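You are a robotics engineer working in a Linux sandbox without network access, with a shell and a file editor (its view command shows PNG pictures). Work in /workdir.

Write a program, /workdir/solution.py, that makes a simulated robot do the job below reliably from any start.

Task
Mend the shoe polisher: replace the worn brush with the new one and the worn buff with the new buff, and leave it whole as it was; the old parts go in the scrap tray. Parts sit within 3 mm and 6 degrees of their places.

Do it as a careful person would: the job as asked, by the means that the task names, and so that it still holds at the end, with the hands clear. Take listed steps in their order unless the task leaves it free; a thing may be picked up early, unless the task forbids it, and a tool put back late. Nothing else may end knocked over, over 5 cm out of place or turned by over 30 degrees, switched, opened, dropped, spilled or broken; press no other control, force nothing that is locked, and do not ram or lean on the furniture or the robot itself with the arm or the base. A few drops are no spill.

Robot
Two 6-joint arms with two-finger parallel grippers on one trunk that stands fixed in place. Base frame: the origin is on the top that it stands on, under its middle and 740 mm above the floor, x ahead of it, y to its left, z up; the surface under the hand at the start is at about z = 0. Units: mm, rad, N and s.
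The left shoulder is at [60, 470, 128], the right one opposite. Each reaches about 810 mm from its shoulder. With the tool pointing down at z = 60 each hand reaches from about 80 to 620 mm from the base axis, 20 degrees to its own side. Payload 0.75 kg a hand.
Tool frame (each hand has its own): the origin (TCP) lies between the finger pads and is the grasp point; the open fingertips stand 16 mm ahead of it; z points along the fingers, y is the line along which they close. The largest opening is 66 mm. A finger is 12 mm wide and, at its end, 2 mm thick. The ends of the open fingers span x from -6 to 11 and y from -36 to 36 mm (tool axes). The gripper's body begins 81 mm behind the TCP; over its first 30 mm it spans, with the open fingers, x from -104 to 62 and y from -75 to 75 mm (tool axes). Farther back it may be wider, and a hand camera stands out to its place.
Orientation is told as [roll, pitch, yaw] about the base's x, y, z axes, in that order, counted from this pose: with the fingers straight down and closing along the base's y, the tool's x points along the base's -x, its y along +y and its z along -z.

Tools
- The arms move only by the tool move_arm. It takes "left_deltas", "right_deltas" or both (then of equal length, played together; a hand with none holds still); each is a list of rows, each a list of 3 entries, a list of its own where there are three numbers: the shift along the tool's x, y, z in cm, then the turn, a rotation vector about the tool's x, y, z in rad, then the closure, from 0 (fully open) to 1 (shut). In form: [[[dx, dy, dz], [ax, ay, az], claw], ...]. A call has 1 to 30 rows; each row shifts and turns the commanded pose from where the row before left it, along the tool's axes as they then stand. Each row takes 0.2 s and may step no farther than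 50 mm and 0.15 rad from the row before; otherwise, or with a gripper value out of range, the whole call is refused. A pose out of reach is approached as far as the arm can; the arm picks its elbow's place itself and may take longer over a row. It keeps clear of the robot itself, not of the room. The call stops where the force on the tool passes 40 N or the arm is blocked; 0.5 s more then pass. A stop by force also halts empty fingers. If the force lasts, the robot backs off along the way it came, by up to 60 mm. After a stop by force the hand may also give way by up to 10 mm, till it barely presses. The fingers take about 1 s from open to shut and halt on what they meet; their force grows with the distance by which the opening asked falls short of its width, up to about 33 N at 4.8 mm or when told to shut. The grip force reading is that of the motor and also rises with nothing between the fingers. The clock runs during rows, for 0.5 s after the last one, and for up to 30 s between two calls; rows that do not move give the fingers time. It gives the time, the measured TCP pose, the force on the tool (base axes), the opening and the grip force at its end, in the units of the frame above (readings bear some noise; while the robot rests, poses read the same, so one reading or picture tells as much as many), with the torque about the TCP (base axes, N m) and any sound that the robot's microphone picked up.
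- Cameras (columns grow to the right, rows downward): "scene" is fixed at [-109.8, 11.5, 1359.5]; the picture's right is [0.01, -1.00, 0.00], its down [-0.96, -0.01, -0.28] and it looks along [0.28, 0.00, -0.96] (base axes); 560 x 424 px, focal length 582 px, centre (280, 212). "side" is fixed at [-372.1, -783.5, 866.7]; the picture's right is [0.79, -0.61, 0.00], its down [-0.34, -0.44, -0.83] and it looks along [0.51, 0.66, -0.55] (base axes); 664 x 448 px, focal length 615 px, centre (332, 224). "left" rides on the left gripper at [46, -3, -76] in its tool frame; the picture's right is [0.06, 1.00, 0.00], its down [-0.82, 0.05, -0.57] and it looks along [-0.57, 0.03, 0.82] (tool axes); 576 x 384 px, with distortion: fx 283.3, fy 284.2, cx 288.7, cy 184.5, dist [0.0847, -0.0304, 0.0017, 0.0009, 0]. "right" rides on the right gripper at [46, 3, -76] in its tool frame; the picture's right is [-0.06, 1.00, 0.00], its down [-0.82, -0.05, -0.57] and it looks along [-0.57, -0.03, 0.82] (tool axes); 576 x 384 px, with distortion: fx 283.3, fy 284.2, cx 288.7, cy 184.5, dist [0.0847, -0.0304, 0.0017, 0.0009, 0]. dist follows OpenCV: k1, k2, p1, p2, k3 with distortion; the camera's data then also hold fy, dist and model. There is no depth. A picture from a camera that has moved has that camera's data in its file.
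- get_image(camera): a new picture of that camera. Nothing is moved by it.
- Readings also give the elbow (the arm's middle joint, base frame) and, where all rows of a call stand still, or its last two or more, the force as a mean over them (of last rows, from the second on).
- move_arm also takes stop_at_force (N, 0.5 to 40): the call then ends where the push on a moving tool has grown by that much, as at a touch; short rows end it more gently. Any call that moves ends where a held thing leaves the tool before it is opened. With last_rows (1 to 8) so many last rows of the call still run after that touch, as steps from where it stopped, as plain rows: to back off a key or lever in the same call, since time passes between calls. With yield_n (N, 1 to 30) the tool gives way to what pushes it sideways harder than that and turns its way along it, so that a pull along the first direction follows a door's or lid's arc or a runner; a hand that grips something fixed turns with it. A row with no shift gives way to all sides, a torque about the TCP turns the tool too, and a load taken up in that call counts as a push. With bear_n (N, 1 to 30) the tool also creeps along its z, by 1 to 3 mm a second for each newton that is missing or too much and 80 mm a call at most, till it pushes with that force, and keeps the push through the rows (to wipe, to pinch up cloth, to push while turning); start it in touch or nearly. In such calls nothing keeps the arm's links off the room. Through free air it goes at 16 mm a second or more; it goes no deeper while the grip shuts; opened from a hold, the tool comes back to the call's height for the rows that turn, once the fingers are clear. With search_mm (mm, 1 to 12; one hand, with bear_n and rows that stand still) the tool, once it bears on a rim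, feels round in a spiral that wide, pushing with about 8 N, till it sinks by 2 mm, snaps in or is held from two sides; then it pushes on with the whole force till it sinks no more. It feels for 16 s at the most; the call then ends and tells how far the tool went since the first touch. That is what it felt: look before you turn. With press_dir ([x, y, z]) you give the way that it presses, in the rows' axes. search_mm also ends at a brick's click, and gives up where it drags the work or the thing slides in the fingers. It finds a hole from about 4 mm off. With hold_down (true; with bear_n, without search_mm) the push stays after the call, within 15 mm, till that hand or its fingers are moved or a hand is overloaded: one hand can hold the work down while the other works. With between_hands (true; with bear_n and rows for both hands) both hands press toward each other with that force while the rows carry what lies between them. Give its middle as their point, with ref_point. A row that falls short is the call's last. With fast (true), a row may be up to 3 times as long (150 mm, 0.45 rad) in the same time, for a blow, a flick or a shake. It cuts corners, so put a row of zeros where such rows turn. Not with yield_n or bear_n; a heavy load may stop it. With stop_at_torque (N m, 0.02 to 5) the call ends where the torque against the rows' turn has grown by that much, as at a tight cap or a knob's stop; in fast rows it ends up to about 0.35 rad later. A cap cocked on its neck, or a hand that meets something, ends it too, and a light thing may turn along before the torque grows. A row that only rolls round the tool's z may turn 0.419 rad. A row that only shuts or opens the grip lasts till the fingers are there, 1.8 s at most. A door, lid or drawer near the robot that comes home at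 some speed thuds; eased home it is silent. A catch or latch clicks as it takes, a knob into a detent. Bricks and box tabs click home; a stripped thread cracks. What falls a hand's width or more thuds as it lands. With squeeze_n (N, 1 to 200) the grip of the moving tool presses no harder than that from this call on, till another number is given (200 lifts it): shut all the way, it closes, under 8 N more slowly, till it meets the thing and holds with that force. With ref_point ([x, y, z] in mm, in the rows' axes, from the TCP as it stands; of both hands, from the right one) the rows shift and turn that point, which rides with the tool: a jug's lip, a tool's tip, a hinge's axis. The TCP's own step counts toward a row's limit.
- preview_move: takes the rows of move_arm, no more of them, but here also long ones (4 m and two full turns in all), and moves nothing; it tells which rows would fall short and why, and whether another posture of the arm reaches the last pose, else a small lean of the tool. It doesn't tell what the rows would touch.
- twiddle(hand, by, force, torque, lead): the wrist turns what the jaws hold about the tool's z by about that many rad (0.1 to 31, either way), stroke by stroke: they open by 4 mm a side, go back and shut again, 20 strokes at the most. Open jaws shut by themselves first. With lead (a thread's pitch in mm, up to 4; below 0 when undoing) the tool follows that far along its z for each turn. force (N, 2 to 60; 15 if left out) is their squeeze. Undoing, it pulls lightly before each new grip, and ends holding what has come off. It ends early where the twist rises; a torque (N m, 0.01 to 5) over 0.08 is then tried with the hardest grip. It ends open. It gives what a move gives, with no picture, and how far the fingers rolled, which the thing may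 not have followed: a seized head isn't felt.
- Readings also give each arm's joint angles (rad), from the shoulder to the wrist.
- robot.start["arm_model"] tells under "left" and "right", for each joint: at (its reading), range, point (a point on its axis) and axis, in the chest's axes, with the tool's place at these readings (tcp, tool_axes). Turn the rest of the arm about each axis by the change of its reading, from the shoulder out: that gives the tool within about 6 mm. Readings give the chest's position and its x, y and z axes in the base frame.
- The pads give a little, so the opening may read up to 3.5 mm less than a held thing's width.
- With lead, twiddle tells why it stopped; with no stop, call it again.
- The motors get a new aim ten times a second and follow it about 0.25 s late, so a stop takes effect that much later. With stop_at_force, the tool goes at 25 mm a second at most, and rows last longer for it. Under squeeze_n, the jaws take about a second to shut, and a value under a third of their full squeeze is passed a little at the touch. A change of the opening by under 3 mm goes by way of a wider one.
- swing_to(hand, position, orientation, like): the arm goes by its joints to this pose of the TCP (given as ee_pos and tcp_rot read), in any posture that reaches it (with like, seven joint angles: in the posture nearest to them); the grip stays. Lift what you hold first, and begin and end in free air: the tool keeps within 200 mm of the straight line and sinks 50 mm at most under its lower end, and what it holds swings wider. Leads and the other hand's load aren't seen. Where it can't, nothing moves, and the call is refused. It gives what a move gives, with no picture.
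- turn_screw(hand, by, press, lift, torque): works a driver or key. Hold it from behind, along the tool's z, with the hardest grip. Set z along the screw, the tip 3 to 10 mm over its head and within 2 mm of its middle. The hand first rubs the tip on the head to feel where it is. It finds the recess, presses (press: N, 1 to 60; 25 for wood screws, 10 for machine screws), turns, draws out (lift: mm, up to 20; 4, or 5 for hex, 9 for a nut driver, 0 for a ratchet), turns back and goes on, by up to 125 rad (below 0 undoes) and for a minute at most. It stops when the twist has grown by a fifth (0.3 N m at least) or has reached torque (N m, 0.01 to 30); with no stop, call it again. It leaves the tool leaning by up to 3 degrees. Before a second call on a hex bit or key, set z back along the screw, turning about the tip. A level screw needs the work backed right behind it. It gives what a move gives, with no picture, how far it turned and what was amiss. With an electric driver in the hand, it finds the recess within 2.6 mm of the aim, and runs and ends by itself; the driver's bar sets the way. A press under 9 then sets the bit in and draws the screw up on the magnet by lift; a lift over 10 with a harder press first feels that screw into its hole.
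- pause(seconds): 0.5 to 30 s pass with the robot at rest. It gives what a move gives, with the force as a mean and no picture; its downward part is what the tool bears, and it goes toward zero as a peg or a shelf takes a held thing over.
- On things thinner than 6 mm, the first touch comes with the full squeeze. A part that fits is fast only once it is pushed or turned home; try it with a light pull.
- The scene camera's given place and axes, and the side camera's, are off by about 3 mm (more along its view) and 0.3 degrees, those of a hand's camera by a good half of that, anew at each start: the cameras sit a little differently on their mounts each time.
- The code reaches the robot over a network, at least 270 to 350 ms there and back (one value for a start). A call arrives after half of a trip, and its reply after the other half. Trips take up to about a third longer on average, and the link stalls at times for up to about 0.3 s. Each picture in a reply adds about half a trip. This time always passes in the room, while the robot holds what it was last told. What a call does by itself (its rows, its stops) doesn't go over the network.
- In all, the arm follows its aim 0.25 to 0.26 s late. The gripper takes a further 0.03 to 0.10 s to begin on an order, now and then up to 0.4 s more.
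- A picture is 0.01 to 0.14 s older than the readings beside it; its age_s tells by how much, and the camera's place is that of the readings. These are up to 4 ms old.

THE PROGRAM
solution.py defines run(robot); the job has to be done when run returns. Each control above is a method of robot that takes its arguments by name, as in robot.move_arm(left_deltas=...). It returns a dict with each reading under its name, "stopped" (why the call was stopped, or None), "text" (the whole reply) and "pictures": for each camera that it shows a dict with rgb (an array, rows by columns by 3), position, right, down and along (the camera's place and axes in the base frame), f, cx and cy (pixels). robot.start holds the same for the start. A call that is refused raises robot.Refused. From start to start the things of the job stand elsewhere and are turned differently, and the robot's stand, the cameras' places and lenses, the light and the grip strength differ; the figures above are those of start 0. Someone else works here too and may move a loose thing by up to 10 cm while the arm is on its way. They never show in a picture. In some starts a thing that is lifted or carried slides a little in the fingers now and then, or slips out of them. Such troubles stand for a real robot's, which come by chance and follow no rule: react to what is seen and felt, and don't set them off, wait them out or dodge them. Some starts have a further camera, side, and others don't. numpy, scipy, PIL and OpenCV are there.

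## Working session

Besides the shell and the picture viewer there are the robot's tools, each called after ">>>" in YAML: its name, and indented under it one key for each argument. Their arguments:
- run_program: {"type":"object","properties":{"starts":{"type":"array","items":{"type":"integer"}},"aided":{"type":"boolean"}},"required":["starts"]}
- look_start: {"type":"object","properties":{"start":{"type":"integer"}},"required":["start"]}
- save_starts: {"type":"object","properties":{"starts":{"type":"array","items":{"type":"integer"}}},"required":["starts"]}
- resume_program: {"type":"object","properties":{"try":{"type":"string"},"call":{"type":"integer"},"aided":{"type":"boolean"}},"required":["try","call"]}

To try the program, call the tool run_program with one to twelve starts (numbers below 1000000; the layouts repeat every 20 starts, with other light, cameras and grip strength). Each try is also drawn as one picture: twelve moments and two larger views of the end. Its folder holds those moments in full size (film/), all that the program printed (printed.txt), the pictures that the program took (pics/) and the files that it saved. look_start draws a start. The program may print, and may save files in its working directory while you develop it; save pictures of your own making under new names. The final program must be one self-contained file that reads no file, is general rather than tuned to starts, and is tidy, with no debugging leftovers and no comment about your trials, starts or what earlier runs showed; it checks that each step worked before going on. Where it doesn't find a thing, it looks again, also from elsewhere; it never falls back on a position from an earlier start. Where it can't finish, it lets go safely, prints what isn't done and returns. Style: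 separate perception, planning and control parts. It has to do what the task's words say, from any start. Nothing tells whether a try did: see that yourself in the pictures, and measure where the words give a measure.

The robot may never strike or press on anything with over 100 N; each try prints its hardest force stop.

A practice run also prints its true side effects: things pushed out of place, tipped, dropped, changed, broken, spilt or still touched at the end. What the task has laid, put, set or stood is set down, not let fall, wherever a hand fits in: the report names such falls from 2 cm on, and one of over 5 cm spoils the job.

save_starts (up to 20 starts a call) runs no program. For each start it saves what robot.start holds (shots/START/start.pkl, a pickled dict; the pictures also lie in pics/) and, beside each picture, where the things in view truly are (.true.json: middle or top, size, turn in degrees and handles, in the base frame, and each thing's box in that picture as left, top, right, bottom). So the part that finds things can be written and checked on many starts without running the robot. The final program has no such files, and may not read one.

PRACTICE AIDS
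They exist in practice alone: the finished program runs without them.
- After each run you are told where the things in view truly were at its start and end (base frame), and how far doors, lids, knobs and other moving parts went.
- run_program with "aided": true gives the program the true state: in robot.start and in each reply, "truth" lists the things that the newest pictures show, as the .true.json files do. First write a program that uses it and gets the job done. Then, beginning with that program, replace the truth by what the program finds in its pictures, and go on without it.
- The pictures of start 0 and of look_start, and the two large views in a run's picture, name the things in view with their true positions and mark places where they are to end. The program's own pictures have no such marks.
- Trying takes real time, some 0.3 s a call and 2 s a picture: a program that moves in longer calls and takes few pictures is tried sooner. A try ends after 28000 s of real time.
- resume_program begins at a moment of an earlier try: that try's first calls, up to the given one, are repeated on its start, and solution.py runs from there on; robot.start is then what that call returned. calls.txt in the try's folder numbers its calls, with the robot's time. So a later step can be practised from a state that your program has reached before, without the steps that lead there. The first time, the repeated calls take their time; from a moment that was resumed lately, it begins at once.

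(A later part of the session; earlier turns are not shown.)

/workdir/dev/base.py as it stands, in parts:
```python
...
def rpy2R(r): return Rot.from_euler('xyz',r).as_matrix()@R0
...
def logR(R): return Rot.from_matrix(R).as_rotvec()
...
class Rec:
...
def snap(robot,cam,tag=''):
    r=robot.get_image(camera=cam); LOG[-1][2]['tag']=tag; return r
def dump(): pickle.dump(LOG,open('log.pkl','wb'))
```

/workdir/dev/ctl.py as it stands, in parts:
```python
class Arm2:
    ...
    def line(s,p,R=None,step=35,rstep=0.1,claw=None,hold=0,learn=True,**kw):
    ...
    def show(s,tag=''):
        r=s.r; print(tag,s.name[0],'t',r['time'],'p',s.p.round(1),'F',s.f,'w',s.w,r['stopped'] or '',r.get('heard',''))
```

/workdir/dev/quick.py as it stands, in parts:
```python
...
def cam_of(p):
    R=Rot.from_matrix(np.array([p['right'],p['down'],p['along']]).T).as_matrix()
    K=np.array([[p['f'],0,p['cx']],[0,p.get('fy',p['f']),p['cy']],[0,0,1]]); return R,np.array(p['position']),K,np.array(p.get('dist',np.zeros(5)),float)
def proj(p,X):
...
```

View /workdir/v/a.png

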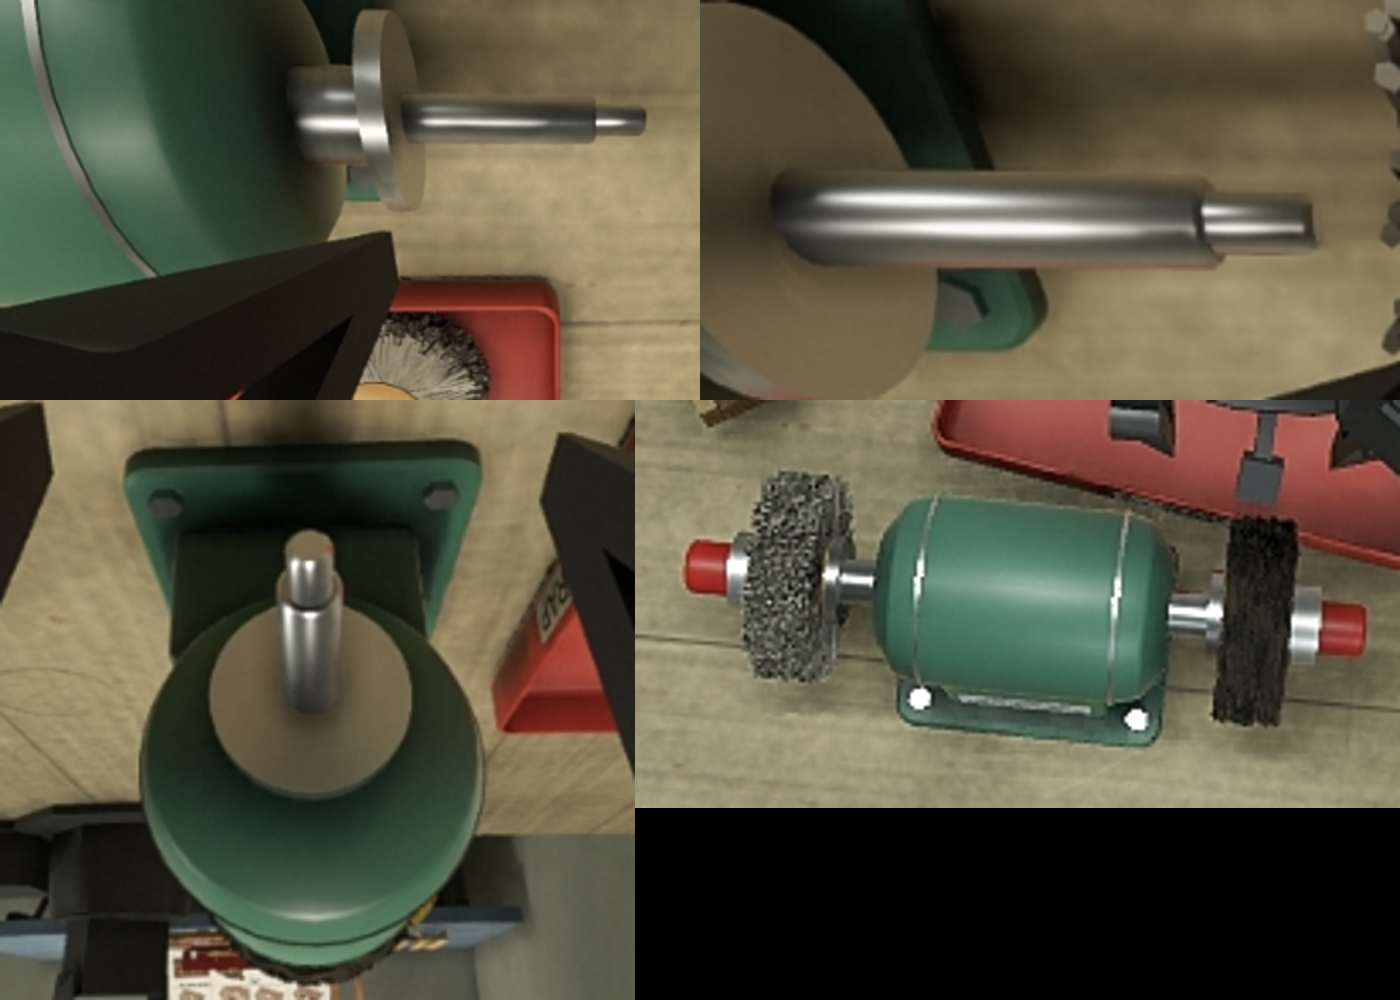

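```bash
mkdir -p /workdir/src; cd /workdir/src; cat > a_head.py <<'EOF'
"""Mend the shoe polisher: change its brush and its buff for the new ones.

Each end of the shaft carries a wheel, a spacer and a snap-on cap.  The hand on
that side takes the three off, lays the worn wheel in the scrap tray and puts the
new wheel, the spacer and the cap back on.  The arms' readings are off by an
amount that changes with the posture, so each grasp and each insertion is aimed
with the hand's own camera.

Parts of this file: geometry, perception, planning, control, the job.
Units: mm, rad, N, in the robot's base frame.
"""
import itertools

import cv2
import numpy as np
from scipy.spatial.transform import Rotation

# =============================================================================
# Geometry
# =============================================================================
UP = np.array([0.0, 0.0, 1.0])
AHEAD = np.array([1.0, 0.0, 0.0])
TOOL_DOWN = np.diag([-1.0, 1.0, -1.0])


def unit(v):
    v = np.asarray(v, float)
    return v / np.linalg.norm(v)


def level(v):
    """The horizontal direction of a vector."""
    return unit([v[0], v[1], 0.0])


def turn(vector):
    """The rotation matrix of a rotation vector."""
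    return cv2.Rodrigues(np.asarray(vector, float))[0]


def turn_of(matrix):
    """The rotation vector of a rotation matrix."""
    return Rotation.from_matrix(matrix).as_rotvec()


def turn_between(a, b):
    """The smallest rotation that takes direction a to direction b."""
    normal = np.cross(a, b)
    sine = np.linalg.norm(normal)
    return turn(normal / max(sine, 1e-9) * np.arctan2(sine, a @ b))


def angle_between(a, b):
    return float(np.arctan2(np.linalg.norm(np.cross(a, b)), a @ b))


def frame(z, x=None):
    """Axes (as columns) with the given z, and with x as near as can be to the given x."""
    z = unit(z)
    if x is None:
        x = UP if abs(z[2]) < 0.9 else AHEAD
    x = unit(x - z * (x @ z))
    return np.column_stack([x, np.cross(z, x), z])


def heading(yaw):
    return np.array([np.cos(yaw), np.sin(yaw), 0.0])


class Pose:
    """A place p and axes R."""

    def __init__(self, p, R):
        self.p, self.R = np.array(p, float), np.array(R, float)

    @property
    def axis(self):
        return self.R[:, 2]

    def __mul__(self, other):
        return Pose(self.p + self.R @ other.p, self.R @ other.R)

    def inverse(self):
        return Pose(-self.R.T @ self.p, self.R.T)

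    def apply(self, points):
        return np.asarray(points) @ self.R.T + self.p

    def local(self, points):
        return (np.asarray(points) - self.p) @ self.R

    def moved(self, shift):
        return Pose(self.p + shift, self.R)

    def along(self, distance):
        return self.moved(self.axis * distance)

    def towards(self, other, share):
        return Pose(self.p + (other.p - self.p) * share,
                    turn(turn_of(other.R @ self.R.T) * share) @ self.R)


EOF
cat > b_view.py <<'EOF'
# =============================================================================
# Perception: pictures
# =============================================================================
CAMERA_IN_TOOL = {"left": np.array([46.0, -3.0, -76.0]), "right": np.array([46.0, 3.0, -76.0])}
FINGER_SECTIONS = [(17, -4, 10, 2), (-15, -10, 22, 11), (-45, -20, 34, 20), (-62, -22, 34, 24)]
"""A finger's cross-sections: tool z, least and greatest tool x, thickness."""


class View:
    """A picture with its camera and, for a hand's camera, the fingers that hide part of it."""

    def __init__(self, picture, tool=None, opening=0.0):
        self.rgb = np.asarray(picture["rgb"], np.float32)
        self.height, self.width = self.rgb.shape[:2]
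        axes = np.array([picture["right"], picture["down"], picture["along"]], float).T
        self.pose = Pose(picture["position"], Rotation.from_matrix(axes).as_matrix())
        self.focal = np.array([picture["f"], picture.get("fy", picture["f"])], float)
        self.centre = np.array([picture["cx"], picture["cy"]], float) - 0.5
        self.dist = np.array(picture.get("dist", np.zeros(5)), float)
        self.tool, self.opening = tool, opening
        self.covered = np.zeros((self.height, self.width), np.uint8)
        if tool is not None:
            self._cover_fingers()
        red, green, blue = cv2.split(cv2.GaussianBlur(self.rgb, (0, 0), 0.7))
        self.tones = cv2.merge([(red + green + blue) / 3, 1.3 * (red - green), 1.3 * (green - blue)])
        self._edge_maps = None

    def _cover_fingers(self):
        for side in (-1, 1):
            corners = np.array([[x, side * (self.opening / 2 + y), z]
                                for z, x0, x1, thick in FINGER_SECTIONS
                                for x in (x0, x1) for y in (0, thick)])
            seen = self.pose.local(self.tool.apply(corners))
            pixels = seen[:, :2] / np.maximum(seen[:, 2:], 8.0) * self.focal + self.centre
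            cv2.fillConvexPoly(self.covered, cv2.convexHull(pixels.astype(np.int32)), 1)
        self.covered = cv2.dilate(self.covered, np.ones((9, 9), np.uint8))

    def project(self, points):
        seen = self.pose.local(points)
        xy = seen[..., :2] / np.maximum(seen[..., 2:], 1.0)
        x, y = xy[..., 0], xy[..., 1]
        r2 = np.minimum(x * x + y * y, 2.0)
        k1, k2, p1, p2, k3 = self.dist
        gain = 1 + r2 * (k1 + r2 * (k2 + r2 * k3))
        bent = np.stack([x * gain + 2 * p1 * x * y + p2 * (r2 + 2 * x * x),
                         y * gain + p1 * (r2 + 2 * y * y) + 2 * p2 * x * y], -1)
        return bent * self.focal + self.centre

    def rays(self, pixels):
        """Unit directions in the base frame through these pixels."""
        bent = (np.asarray(pixels, float).reshape(-1, 1, 2) - self.centre) / self.focal
        xy = cv2.undistortPoints(bent, np.eye(3), self.dist)[:, 0]
        rays = np.column_stack([xy, np.ones(len(xy))]) @ self.pose.R.T
        return rays / np.linalg.norm(rays, axis=1, keepdims=True)

    def at_height(self, pixels, z):
        """Where the rays through these pixels reach the height z."""
        rays = self.rays(pixels)
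        return self.pose.p + rays * ((z - self.pose.p[2]) / np.minimum(rays[:, 2:], -1e-3))

    def pixel_size(self, point):
        return max(self.pose.local(point)[2], 30.0) / self.focal[0]

    def shows(self, points, margin=3):
        """Which points lie in the picture and not behind a finger."""
        pixels = np.round(self.project(points)).astype(int)
        limit = np.array([self.width, self.height]) - 1
        shown = np.all((pixels >= margin) & (pixels <= limit - margin), -1)
        shown &= self.pose.local(points)[..., 2] > 25
        pixels = np.clip(pixels, 0, limit)
        covered = self.covered[pixels[..., 1], pixels[..., 0]] > 0
        if self.tool is not None:
            covered &= np.abs(self.tool.local(points)[..., 1]) > self.opening / 2 - 3
        return shown & ~covered

    def sample(self, image, pixels, how=cv2.INTER_LINEAR):
        """The image's values at an array of pixel positions."""
        flat = np.asarray(pixels, np.float32).reshape(len(pixels), -1, 2)
        values = cv2.remap(image, flat, None, how, borderMode=cv2.BORDER_REPLICATE)
        return values.reshape(pixels.shape[:-1] + image.shape[2:])

    def edge_maps(self, count=12):
        """For each direction of a normal, how strong an edge there is near each pixel (0 to 1)."""
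        if self._edge_maps is None:
            light = cv2.GaussianBlur(self.tones[..., 0], (0, 0), 4) + 20
            gx = cv2.Sobel(self.tones, cv2.CV_32F, 1, 0, scale=1 / 8) / light[..., None]
            gy = cv2.Sobel(self.tones, cv2.CV_32F, 0, 1, scale=1 / 8) / light[..., None]
            xx, xy, yy = (cv2.GaussianBlur((a * b).sum(2), (0, 0), 0.8)
                          for a, b in ((gx, gx), (gx, gy), (gy, gy)))
            maps = []
            for angle in np.arange(count) * np.pi / count:
                c, s = float(np.cos(angle)), float(np.sin(angle))
                across = c * c * xx + 2 * c * s * xy + s * s * yy
                strength = np.sqrt(np.maximum(across - 4 * (xx + yy - across), 0))
                maps.append(strength / (strength + 0.04))
            self._edge_maps = np.array(maps)
        return self._edge_maps


# =============================================================================
# Perception: fitting the outline of a known body
# =============================================================================
class Turned:
    """A body of revolution about its z axis.

    profile: (z, radius) corners with z rising; rings: (z, radius) of circles that show
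    as lines; fuzzy: ranges of z whose outline is too rough to be of use.
    """

    def __init__(self, profile, rings=(), fuzzy=()):
        self.profile = np.array(profile, float)
        self.profile[:, 0] += np.arange(len(profile)) * 1e-4
        self.rings, self.fuzzy = list(rings), list(fuzzy)
        steps = np.diff(self.profile, axis=0)
        self.normals = np.column_stack([-steps[:, 1], steps[:, 0]]) / np.hypot(*steps.T)[:, None]

    def contains(self, points, skin=0.35):
        z, radius = points[..., 2], np.hypot(points[..., 0], points[..., 1])
        limit = np.minimum(*(np.interp(z + dz, *self.profile.T, left=0, right=0) for dz in (-skin, skin)))
        return radius < limit - skin

    def hides(self, points, eye):
        """Which points the body hides from the eye (all in its own frame)."""
        sight = eye - points
        reach = np.linalg.norm(sight, axis=1, keepdims=True)
        steps = np.minimum(np.geomspace(1.5, 220, 44)[None, :], reach)
        return self.contains(points[:, None] + (sight / reach)[:, None] * steps[..., None]).any(1)

    def contour(self, eye, spacing):
        """Points on the lines seen from the eye, and the steps along those lines."""
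        points, steps = [], []
        off_axis, bearing = np.hypot(eye[0], eye[1]), np.arctan2(eye[1], eye[0])

        def facing(z, radius, normal, angles):
            return normal[0] * (eye[2] - z) + normal[1] * (off_axis * np.cos(angles - bearing) - radius)

        def add_arc(z, radius, keep=None):
            count = int(max(12, 2 * np.pi * radius / spacing))
            angles = np.arange(count) * 2 * np.pi / count
            angles = angles if keep is None else angles[keep(angles)]
            c, s = np.cos(angles), np.sin(angles)
            points.append(np.column_stack([radius * c, radius * s, z + 0 * c]))
            steps.append(np.column_stack([-s, c, 0 * c]) * 2 * np.pi * radius / count)

        for z, radius in self.rings:
            add_arc(z, radius)
        for i, (start, end, normal) in enumerate(zip(self.profile, self.profile[1:], self.normals)):
            z, radius = start
            on_ring = any(np.hypot(z - rz, radius - rr) < 0.05 for rz, rr in self.rings)
            if i and radius > 0 and not on_ring:
                before = self.normals[i - 1]
                if before[0] * normal[1] - before[1] * normal[0] < 0:
                    add_arc(z, radius, lambda a: facing(z, radius, before, a) * facing(z, radius, normal, a) < 0)
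            cosine = (normal[0] * (z - eye[2]) + normal[1] * radius) / max(normal[1] * off_axis, 1e-9)
            if abs(cosine) < 1:
                count = int(max(1, np.linalg.norm(end - start) / spacing))
                shares = (np.arange(count)[:, None] + 0.5) / count
                for angle in bearing + np.array([-1, 1]) * np.arccos(cosine):
                    lift = np.array([[0, 0, 1], [np.cos(angle), np.sin(angle), 0]])
                    points.append((start + shares * (end - start)) @ lift)
                    steps.append(np.tile((end - start) @ lift / count, (count, 1)))
        points, steps = np.vstack(points), np.vstack(steps)
        keep = ~self.hides(points, eye)
        for low, high in self.fuzzy:
            keep &= (points[:, 2] < low) | (points[:, 2] > high) | (np.hypot(*points[:, :2].T) < 30)
        return points[keep], steps[keep]


class Outline:
    """The lines of a body at some pose as one view shows them."""

    def __init__(self, view, body, pose, screens=(), density=2.5):
        eye = view.pose.p
        points, steps = body.contour(pose.local(eye), density * view.pixel_size(pose.p))
        placed = pose.apply(points)
        keep = view.shows(placed)
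        for screen, at in screens:
            keep &= ~screen.hides(at.local(placed), at.local(eye))
        self.whole = len(points)
        self.points, self.placed = points[keep], placed[keep]
        self.pixels = view.project(self.placed)
        along = (view.project(self.placed + 0.01 * steps[keep] @ pose.R.T) - self.pixels) * 100
        self.lengths = np.linalg.norm(along, axis=1) + 1e-9
        self.tangents = along / self.lengths[:, None]
        self.normals = self.tangents[:, ::-1] * [1, -1]

    def nearest_edges(self, view, window):
        """How far along its normal each point has its edge, and how clear that edge is (0 to 1)."""
        offsets = np.arange(-window - 1.5, window + 1.6, 0.5)
        grid = (self.pixels[:, None, None] + offsets[None, :, None, None] * self.normals[:, None, None]
                + np.array([-1.5, 0, 1.5])[None, None, :, None] * self.tangents[:, None, None])
        patch = view.sample(view.tones, grid, cv2.INTER_CUBIC)
        light = patch[..., 0].mean((1, 2))[:, None] + 20
        strip = patch.mean(2)
        across = np.linalg.norm(strip[:, 2:] - strip[:, :-2], axis=2) / light
        along = np.linalg.norm(patch[:, 1:-1, 2] - patch[:, 1:-1, 0], axis=2) / 3 / light
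        before, here, after = across[:, :-2], across[:, 1:-1], across[:, 2:]
        clear = np.sqrt(np.maximum(here ** 2 - 4 * along[:, 1:-1] ** 2, 0))
        clear = clear / (clear + 0.04) * ((here >= before) & (here > after))
        offsets = offsets[2:-2]
        best = np.argmax(clear * np.exp(-0.5 * (offsets / (0.7 * window)) ** 2), 1)
        pick = np.arange(len(best)), best
        bend = np.minimum(before[pick] - 2 * here[pick] + after[pick], -1e-9)
        return offsets[best] + np.clip(0.25 * (before[pick] - after[pick]) / bend, -0.25, 0.25), clear[pick]


class Fit:
    """A fitted pose; score is the share of the outline that lies on clear edges."""

    def __init__(self, pose, score, length):
        self.pose, self.score, self.length = pose, score, length


def refine(view, body, start, prior, slack, screens=(), windows=(5, 4, 3, 2, 2, 1.5, 1.5)):
    """Draw the body's outline onto the picture's edges.

    slack: how far the pose may well lie from the prior (x, y, z, then turns about them).
    """
    pose, stiffness = start, np.diag(1 / np.asarray(slack, float) ** 2)
    for window in windows:
        outline = Outline(view, body, pose, screens)
        if len(outline.points) < 12:
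            return Fit(pose, 0.0, 0.0)
        offsets, clear = outline.nearest_edges(view, window)
        arms = outline.placed - pose.p
        motions = [0 * arms + e for e in np.eye(3)] + [np.cross(e, arms) for e in np.eye(3)]
        rates = np.column_stack([((view.project(outline.placed + 1e-3 * m) - outline.pixels)
                                  * outline.normals).sum(1) * 1e3 for m in motions])
        drift = np.r_[pose.p - prior.p, turn_of(pose.R @ prior.R.T)]
        step = np.zeros(6)
        for _ in range(4):
            misfit = (offsets - rates @ step) / (0.35 * window)
            weights = 0.25 * outline.lengths * clear ** 2 / (1 + misfit ** 2)
            step = np.linalg.solve(rates.T @ (rates * weights[:, None]) + stiffness,
                                   rates.T @ (weights * offsets) - stiffness @ drift)
        pose = Pose(pose.p + step[:3], turn(step[3:]) @ pose.R)
    agree = clear * np.exp(-0.5 * ((offsets - rates @ step) / 0.8) ** 2)
    return Fit(pose, float(agree @ outline.lengths / outline.lengths.sum()), float(outline.lengths.sum()))


def sweep(view, body, guesses, reach, screens=(), keep=4):
    """The poses, within reach across the line of sight of some guess, whose outlines match best."""
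    found = []
    for guess in guesses:
        outline = Outline(view, body, guess, screens, density=4)
        if len(outline.points) < 12:
            continue
        maps = view.edge_maps()
        size = view.pixel_size(guess.p)
        span = int(reach / size) + 1
        angles = np.arctan2(outline.normals[:, 1], outline.normals[:, 0])
        layers = np.round(angles / np.pi * len(maps)).astype(int) % len(maps)
        total = np.zeros((2 * span + 1, 2 * span + 1), np.float32)
        for layer, (u, v), length in zip(layers, np.round(outline.pixels).astype(int), outline.lengths):
            u0, v0 = max(u - span, 0), max(v - span, 0)
            patch = maps[layer, v0:v + span + 1, u0:u + span + 1]
            row, column = v0 - v + span, u0 - u + span
            total[row:row + patch.shape[0], column:column + patch.shape[1]] += length * patch
        total = cv2.GaussianBlur(total / outline.lengths.sum(), (0, 0), 0.8)
        middle = outline.placed.mean(0)
        for _ in range(2):
            _, score, _, (u, v) = cv2.minMaxLoc(total)
            cv2.circle(total, (u, v), 6, 0, -1)
            ray = view.rays(view.project(middle) + [u - span, v - span])[0]
            depth = view.pose.local(middle)[2] / (ray @ view.pose.axis)
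            found.append((score, guess.moved(view.pose.p + ray * depth - middle)))
    found.sort(key=lambda entry: -entry[0])
    return [pose for _, pose in found[:keep]]


def locate(view, body, guess, reach, tilt=0.05, screens=(), others=()):
    """Find a body that lies within reach of the guess, or of one of the other guesses."""
    sight = unit(guess.p - view.pose.p)
    step = max(0.04 * np.linalg.norm(guess.p - view.pose.p), 3.0)
    depths = np.arange(-np.floor(reach / step), reach / step + 0.01) * step
    guesses = [g.moved(sight * depth) for g in (guess, *others) for depth in depths]
    best = Fit(guess, 0.0, 0.0)
    for start in sweep(view, body, guesses, reach, screens):
        fit = refine(view, body, start, Pose(guess.p, start.R), [reach] * 3 + [tilt] * 3, screens)
        best = max(best, fit, key=lambda f: f.score)
    return best


EOF
cat > ../dev/vt.py <<'EOF'
import sys,pickle,glob,os,json,time
sys.path.insert(0,'/workdir/dev')
for f in sorted(glob.glob('/workdir/src/*.py')): exec(compile(open(f).read(),f,'exec'))
np.set_printoptions(precision=2,suppress=True,linewidth=200)
from PIL import Image,ImageDraw
def toolpose(r,n): return Pose(r[n+'_ee_pos'],Rotation.from_euler('xyz',r[n+'_tcp_rot']).as_matrix()@TOOL_DOWN)
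def views(run,cams=('left','right')):
    L=pickle.load(open(f'/workdir/runs/{run}/log.pkl','rb')); out=[]; last=None
    for n,kw,r in L:
        if 'time' in r and 'left_ee_pos' in r: last=r
        if n=='get_image' and kw['camera'] in cams:
            c=kw['camera']; p=r['pictures'][c]
            v=View(p,toolpose(last,c),last[c+'_grip_width']) if c in('left','right') else View(p)
            v.reading=last; v.truth=r.get('truth'); v.cam=c; v.tag=r.get('tag',''); out.append(v)
    return out
def draw(view,items=(),crop=None,scale=1,text='',cover=False,gamma=1.0):
    a=255*(view.rgb/255)**gamma
    if cover: a[...,2]+=60*view.covered
    im=Image.fromarray(np.clip(a,0,255).astype('uint8'))
    if crop is None: crop=(0,0,im.width,im.height)
    im=im.crop(crop); im=im.resize((int(im.width*scale),int(im.height*scale)),Image.BICUBIC); d=ImageDraw.Draw(im)
    for k,px in enumerate(items):
        for u,v in px: 
            x,y=(u+.5-crop[0])*scale,(v+.5-crop[1])*scale; d.point((x,y),fill=[(0,255,255),(255,0,255),(255,255,0),(0,0,255)][k%4])
    d.text((2,2),text,fill=(255,255,255)); return im
def sheet(ims,cols,out='/workdir/v/a.png'):
    W=max(i.width for i in ims);H=max(i.height for i in ims); m=Image.new('RGB',(W*cols,H*((len(ims)+cols-1)//cols)))
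    for k,i in enumerate(ims): m.paste(i,((k%cols)*W,(k//cols)*H))
    m.save(out)
EOF
cat > ../dev/cal1.py <<'EOF'
exec(open('/workdir/dev/vt.py').read())
half=[(0,52),(58,52),(70,42),(75,28),(75,12),(94,12),(94,25),(100,25),(100,6),(152,6),(152,4),(166,4),(166,0)]
prof=[(-z-166,r) for z,r in half[:0:-1] if z<80][:]+[(z-166,r) for z,r in half[1:]]
prof=[(prof[0][0],0)]+prof
B=Turned(prof,rings=[(94-166,25),(100-166,25),(152-166,6),(0,4),(100-166,6)])
V=views('010_start0'); ims=[]
for i in (3,8,9,10,11,12):
    v=V[i]; g=Pose([235,191,95],frame([0,1,0])); t=time.time()
    f=locate(v,B,g,15); print(i,f.pose.p,f.pose.axis,f.score,time.time()-t)
    ims.append(draw(v,[Outline(v,B,f.pose).pixels],cover=True))
sheet(ims,3)
EOF
python3 ../dev/cal1.py
```

```text
3 [235.09 182.08  87.07] [-0.    1.   -0.03] 0.2907524515869927 0.15695929527282715
8 [223.17 190.42  91.37] [-0.04  1.   -0.06] 0.4873909136968399 0.16383910179138184
9 [227.03 193.22  91.75] [-0.06  1.   -0.06] 0.5170673924699739 0.17467713356018066
10 [226.16 194.54  90.66] [-0.05  1.   -0.06] 0.5586542492467189 0.18114805221557617
11 [235.9  187.85 101.52] [0.03 1.   0.06] 0.46937981839593584 0.16155648231506348
12 [239.32 183.03  99.52] [-0.06  1.   -0.06] 0.5059374385859443 0.2538278102874756
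```

View /workdir/v/a.png

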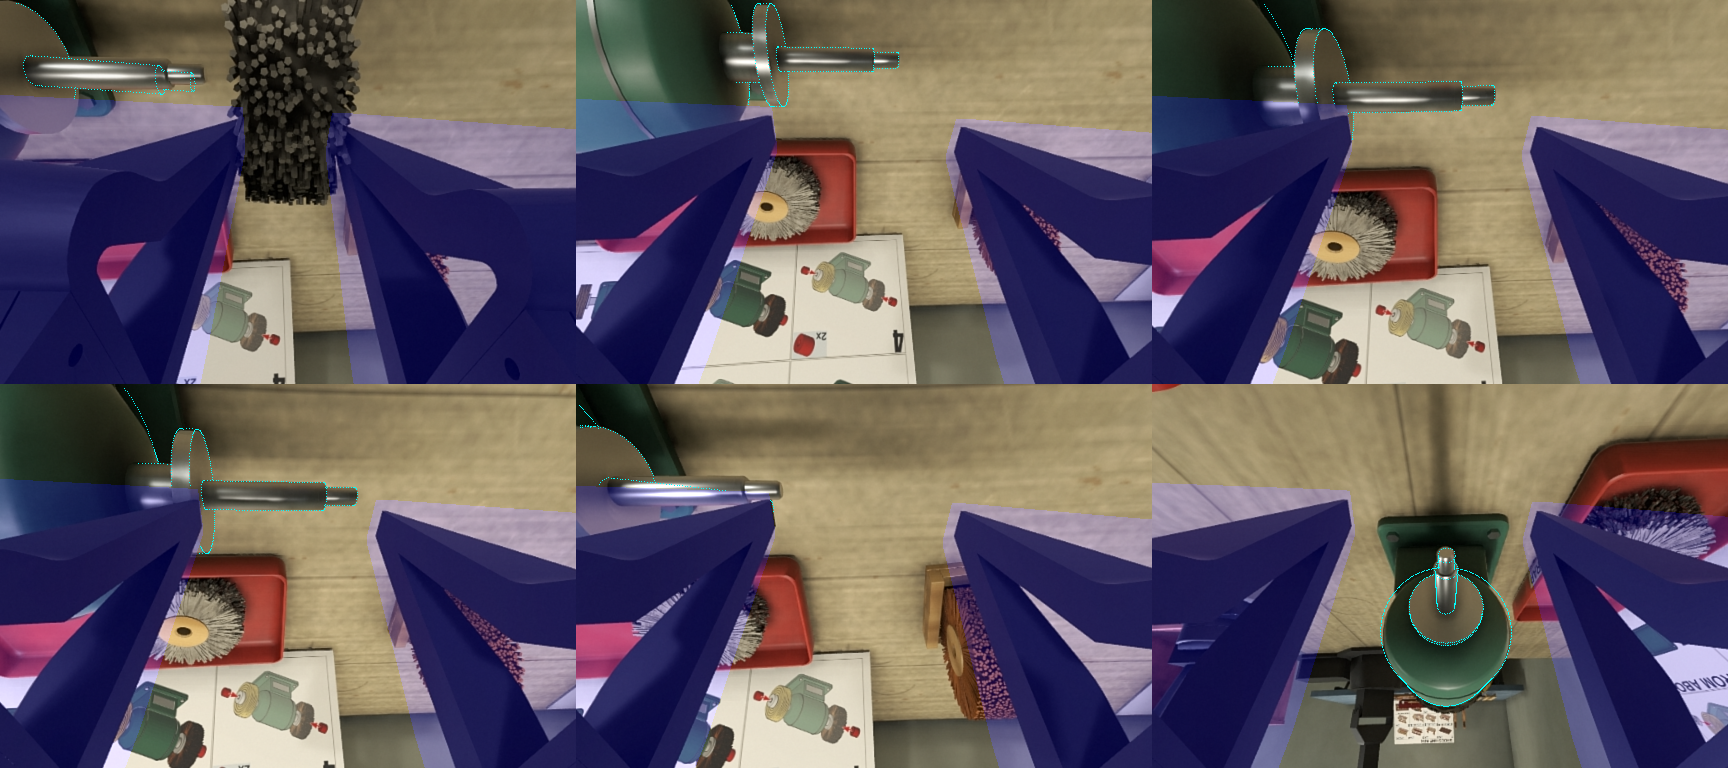

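```bash
cd /workdir; tail -1 runs/010_start0/calls.txt; sed -i 's/^FINGER_SECTIONS = .*/FINGER_SECTIONS = [(17, -4, 10, 2), (-15, -10, 19, 11), (-45, -20, 28, 22), (-60, -22, 30, 24)]/' src/b_view.py
cat > dev/e9.py <<'EOF'
def look(A,robot,target,az,el,dist,tag,row=8):
    # camera looks at target from direction (az about z, el above), target near upper part of picture
    d=-np.array([np.cos(np.radians(az))*np.cos(np.radians(el)),np.sin(np.radians(az))*np.cos(np.radians(el)),np.sin(np.radians(el))])
    h=np.array([-np.cos(np.radians(az)),-np.sin(np.radians(az)),0]); e=np.radians(el+34.8-row)
    z=h*np.cos(e)+np.array([0,0,-np.sin(e)]); x=-h*np.sin(e)+np.array([0,0,-np.cos(e)])
    R=frame(z,x); cam=np.array(target)-d*dist; p=cam-R@[46,0,-76]
    if np.linalg.norm(p-A.p)>120 or np.linalg.norm(logR(R@A.R.T))>0.6:
        A.line([A.p[0],A.p[1],max(A.p[2],220)]); A.line([p[0],p[1],max(p[2],220)],R)
    A.line(p,R); A.show(tag); snap(robot,A.name,tag)
def run(robot):
    robot=Rec(robot)
    A=Arm2(robot,'left'); A.line([403,326,230])
    for az,el,dist in ((180,60,330),(180,60,220),(150,55,260),(120,45,240),(120,55,170),(90,60,200),(90,40,260),(90,25,170),(105,15,170),(75,30,220)):
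        look(A,robot,[235,140,95],az,el,dist,'bare',15)
    for az,el,dist in ((90,60,180),(90,75,130),(120,80,200)):
        look(A,robot,[106,235,14],az,el,dist,'cap')
    for az,el,dist in ((120,80,200),(170,85,130),(180,65,180)):
        look(A,robot,[135,330,7],az,el,dist,'spacer')
    for az,el,dist in ((185,55,260),(185,58,160),(150,50,230),(215,50,230)):
        look(A,robot,[403,326,63],az,el,dist,'brush')
    A.line([300,380,300],rpy2R([0,0,0]))
    A=Arm2(robot,'right')
    for az,el,dist in ((180,60,330),(180,60,220),(210,55,260),(240,45,240),(270,50,200),(270,40,140),(270,35,260)):
        look(A,robot,[235,-110,95],az,el,dist,'whole',15)
    for az,el,dist in ((211,55,260),(211,58,160),(180,50,230),(250,50,230)):
        look(A,robot,[274,-289,63],az,el,dist,'buff')
    A.line([300,-420,300],rpy2R([0,0,0])); snap(robot,'scene')
    dump()
EOF
cat dev/base.py dev/quick.py dev/ctl.py dev/e9.py > solution.py
```

```text
168 213.1 s get_image
```

>>> resume_program:
  try: "010_start0"
  call: 167
  aided: true

```text
start 0: the program crashed; ended at 262 s after 40 calls; force stops 0; side effects: none; picture: runs/011_start0/film.png
truly, at the start (base frame, mm): new brush middle [403.0, 326.0, 63.0], turned 5.0 degrees; shaft spacer middle [235.0, 170.0, 95.0], turned 90.0 degrees; new buff middle [274.0, -289.0, 63.0], turned 31.0 degrees; shaft spacer middle [235.0, -120.0, 95.0], turned -90.0 degrees; end cap middle [235.0, 190.0, 95.0], turned 90.0 degrees; end cap middle [235.0, -140.0, 95.0], turned 90.0 degrees; worn brush middle [235.0, 144.0, 95.0], turned 90.0 degrees; worn buff middle [235.0, -94.0, 95.0], turned -90.0 degrees; scrap tray top [405.0, 25.0, 4.0], turned -90.0 degrees; scrap tray middle [405.0, 25.0, 15.0], turned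 -90.0 degrees; wheel cradle middle [403.0, 326.0, 13.0], turned -85.0 degrees; wheel cradle middle [274.0, -289.0, 13.0], turned -59.0 degrees; leaflet middle [584.0, 25.0, 133.0], turned -90.0 degrees; shoe nozzle middle [301.0, 535.0, 43.0], turned -90.0 degrees; short air tube middle [410.0, 535.0, 45.0], turned -90.0 degrees
truly, at the end (base frame, mm): new brush middle [403.0, 326.0, 63.0], turned 5.0 degrees; shaft spacer middle [135.0, 330.0, 7.0], turned 94.0 degrees; new buff middle [274.0, -289.0, 63.0], turned 31.0 degrees; shaft spacer middle [235.0, -120.0, 95.0], turned -90.0 degrees; end cap middle [106.0, 235.0, 14.0], turned 86.0 degrees; end cap middle [235.0, -140.0, 95.0], turned 90.0 degrees; worn brush middle [408.0, 80.0, 22.0], turned 62.0 degrees; worn buff middle [235.0, -94.0, 95.0], turned -90.0 degrees; scrap tray top [405.0, 25.0, 4.0], turned -90.0 degrees; timer knob middle [195.0, 535.0, 9.0], turned -90.0 degrees; shoe nozzle middle [301.0, 535.0, 43.0], turned -90.0 degrees; wheel cradle middle [403.0, 326.0, 13.0], turned -85.0 degrees; scent cartridge middle [195.0, 615.0, 20.0], turned -90.0 degrees; shoe nozzle middle [301.0, 615.0, 43.0], turned -90.0 degrees; wheel cradle middle [274.0, -289.0, 13.0], turned -59.0 degrees; short air tube middle [410.0, 535.0, 45.0], turned -90.0 degrees
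bare l t 219.6 p [130.6 138.1 314.6] F [-1.   4.1 -2.8] w 66.0  
bare l t 221.8 p [185.7 139.6 220.8] F [ 0.2 -0.5  2. ] w 66.0  
bare l t 224.4 p [162.2 181.9 245.4] F [ 1.5 -3.4  1.1] w 66.0  
bare l t 227.0 p [187.1 222.7 215.2] F [-0.2 -3.3  1. ] w 66.0  
bare l t 229.0 p [216.4 170.1 175.6] F [-1.9  2.  -1.9] w 66.0  
bare l t 231.6 p [235.3 179.6 198.6] F [-2.2  2.7 -2.1] w 66.0  
bare l t 233.8 p [235.5 262.8 222.9] F [ 1.5 -2.2  0.7] w 66.0  
bare l t 235.8 p [237.4 207.8 143.8] F [0.5 0.1 2.4] w 66.0  
bare l t 237.9 p [218.3 213.7 134.2] F [ 3.  -1.6  0.9] w 66.0  
bare l t 240.5 p [258.5 240.7 177.2] F [-3.1  0.6 -0.4] w 66.0  
cap l t 246.2 p [106.7 276.1  97.7] F [-1.6  0.3  2.1] w 66.0  
cap l t 248.3 p [110.2 242.7  54.2] F [ 0.3  3.1 -0.4] w 66.0  
cap l t 251.0 p [ 95.8 242.6 125.5] F [-0.1 -0.2 -3.8] w 66.0  
spacer l t 253.1 p [129.8 338.2 117.3] F [ 0.6 -2.3  0. ] w 66.0  
spacer l t 259.5 p [139.3 329.9  51.4] F [-0.2 -0.9  1.4] w 66.0  
spacer l t 261.2 p [134.3 330.2  55.8] F [ 2.2 -0.9  0.7] w 66.0  
Traceback (most recent call last):
  File "solution.py", line 178, in run
    look(A,robot,[403,326,63],az,el,dist,'brush')
    ~~~~^^^^^^^^^^^^^^^^^^^^^^^^^^^^^^^^^^^^^^^^^
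  File "solution.py", line 166, in look
    A.line([A.p[0],A.p[1],max(A.p[2],220)]); A.line([p[0],p[1],max(p[2],220)],R)
    ~~~~~~^^^^^^^^^^^^^^^^^^^^^^^^^^^^^^^^^
  File "solution.py", line 140, in line
    r=s.send(poses+[poses[-1]]*hold,**kw)
  File "solution.py", line 124, in send
    r=s.robot.move_arm(**{s.name+'_deltas':rows[i:i+30]},**kw); s.take(r)
  File "solution.py", line 38, in f
    r=getattr(s.robot,n)(**kw); LOG.append((n,kw,dict(r))); return r
Refused: row 1 steps farther than a row can; nothing moved
```

```bash
cd /workdir; ls; ls dev src; wc -l dev/*.py src/*.py
```

```text
dev
pics
runs
shots
solution.py
src
start0
v
dev:
base.py
cal1.py
ctl.py
e1.py
e2.py
e3.py
e4.py
e5.py
e6.py
e7.py
e8.py
e9.py
mont.py
quick.py
vt.py

src:
a_head.py
b_view.py
   71 dev/base.py
   11 dev/cal1.py
   50 dev/ctl.py
   20 dev/e1.py
   13 dev/e2.py
   17 dev/e3.py
   14 dev/e4.py
   14 dev/e5.py
   33 dev/e6.py
   12 dev/e7.py
   28 dev/e8.py
   28 dev/e9.py
   13 dev/mont.py
   37 dev/quick.py
   29 dev/vt.py
  102 src/a_head.py
  283 src/b_view.py
  775 total
```

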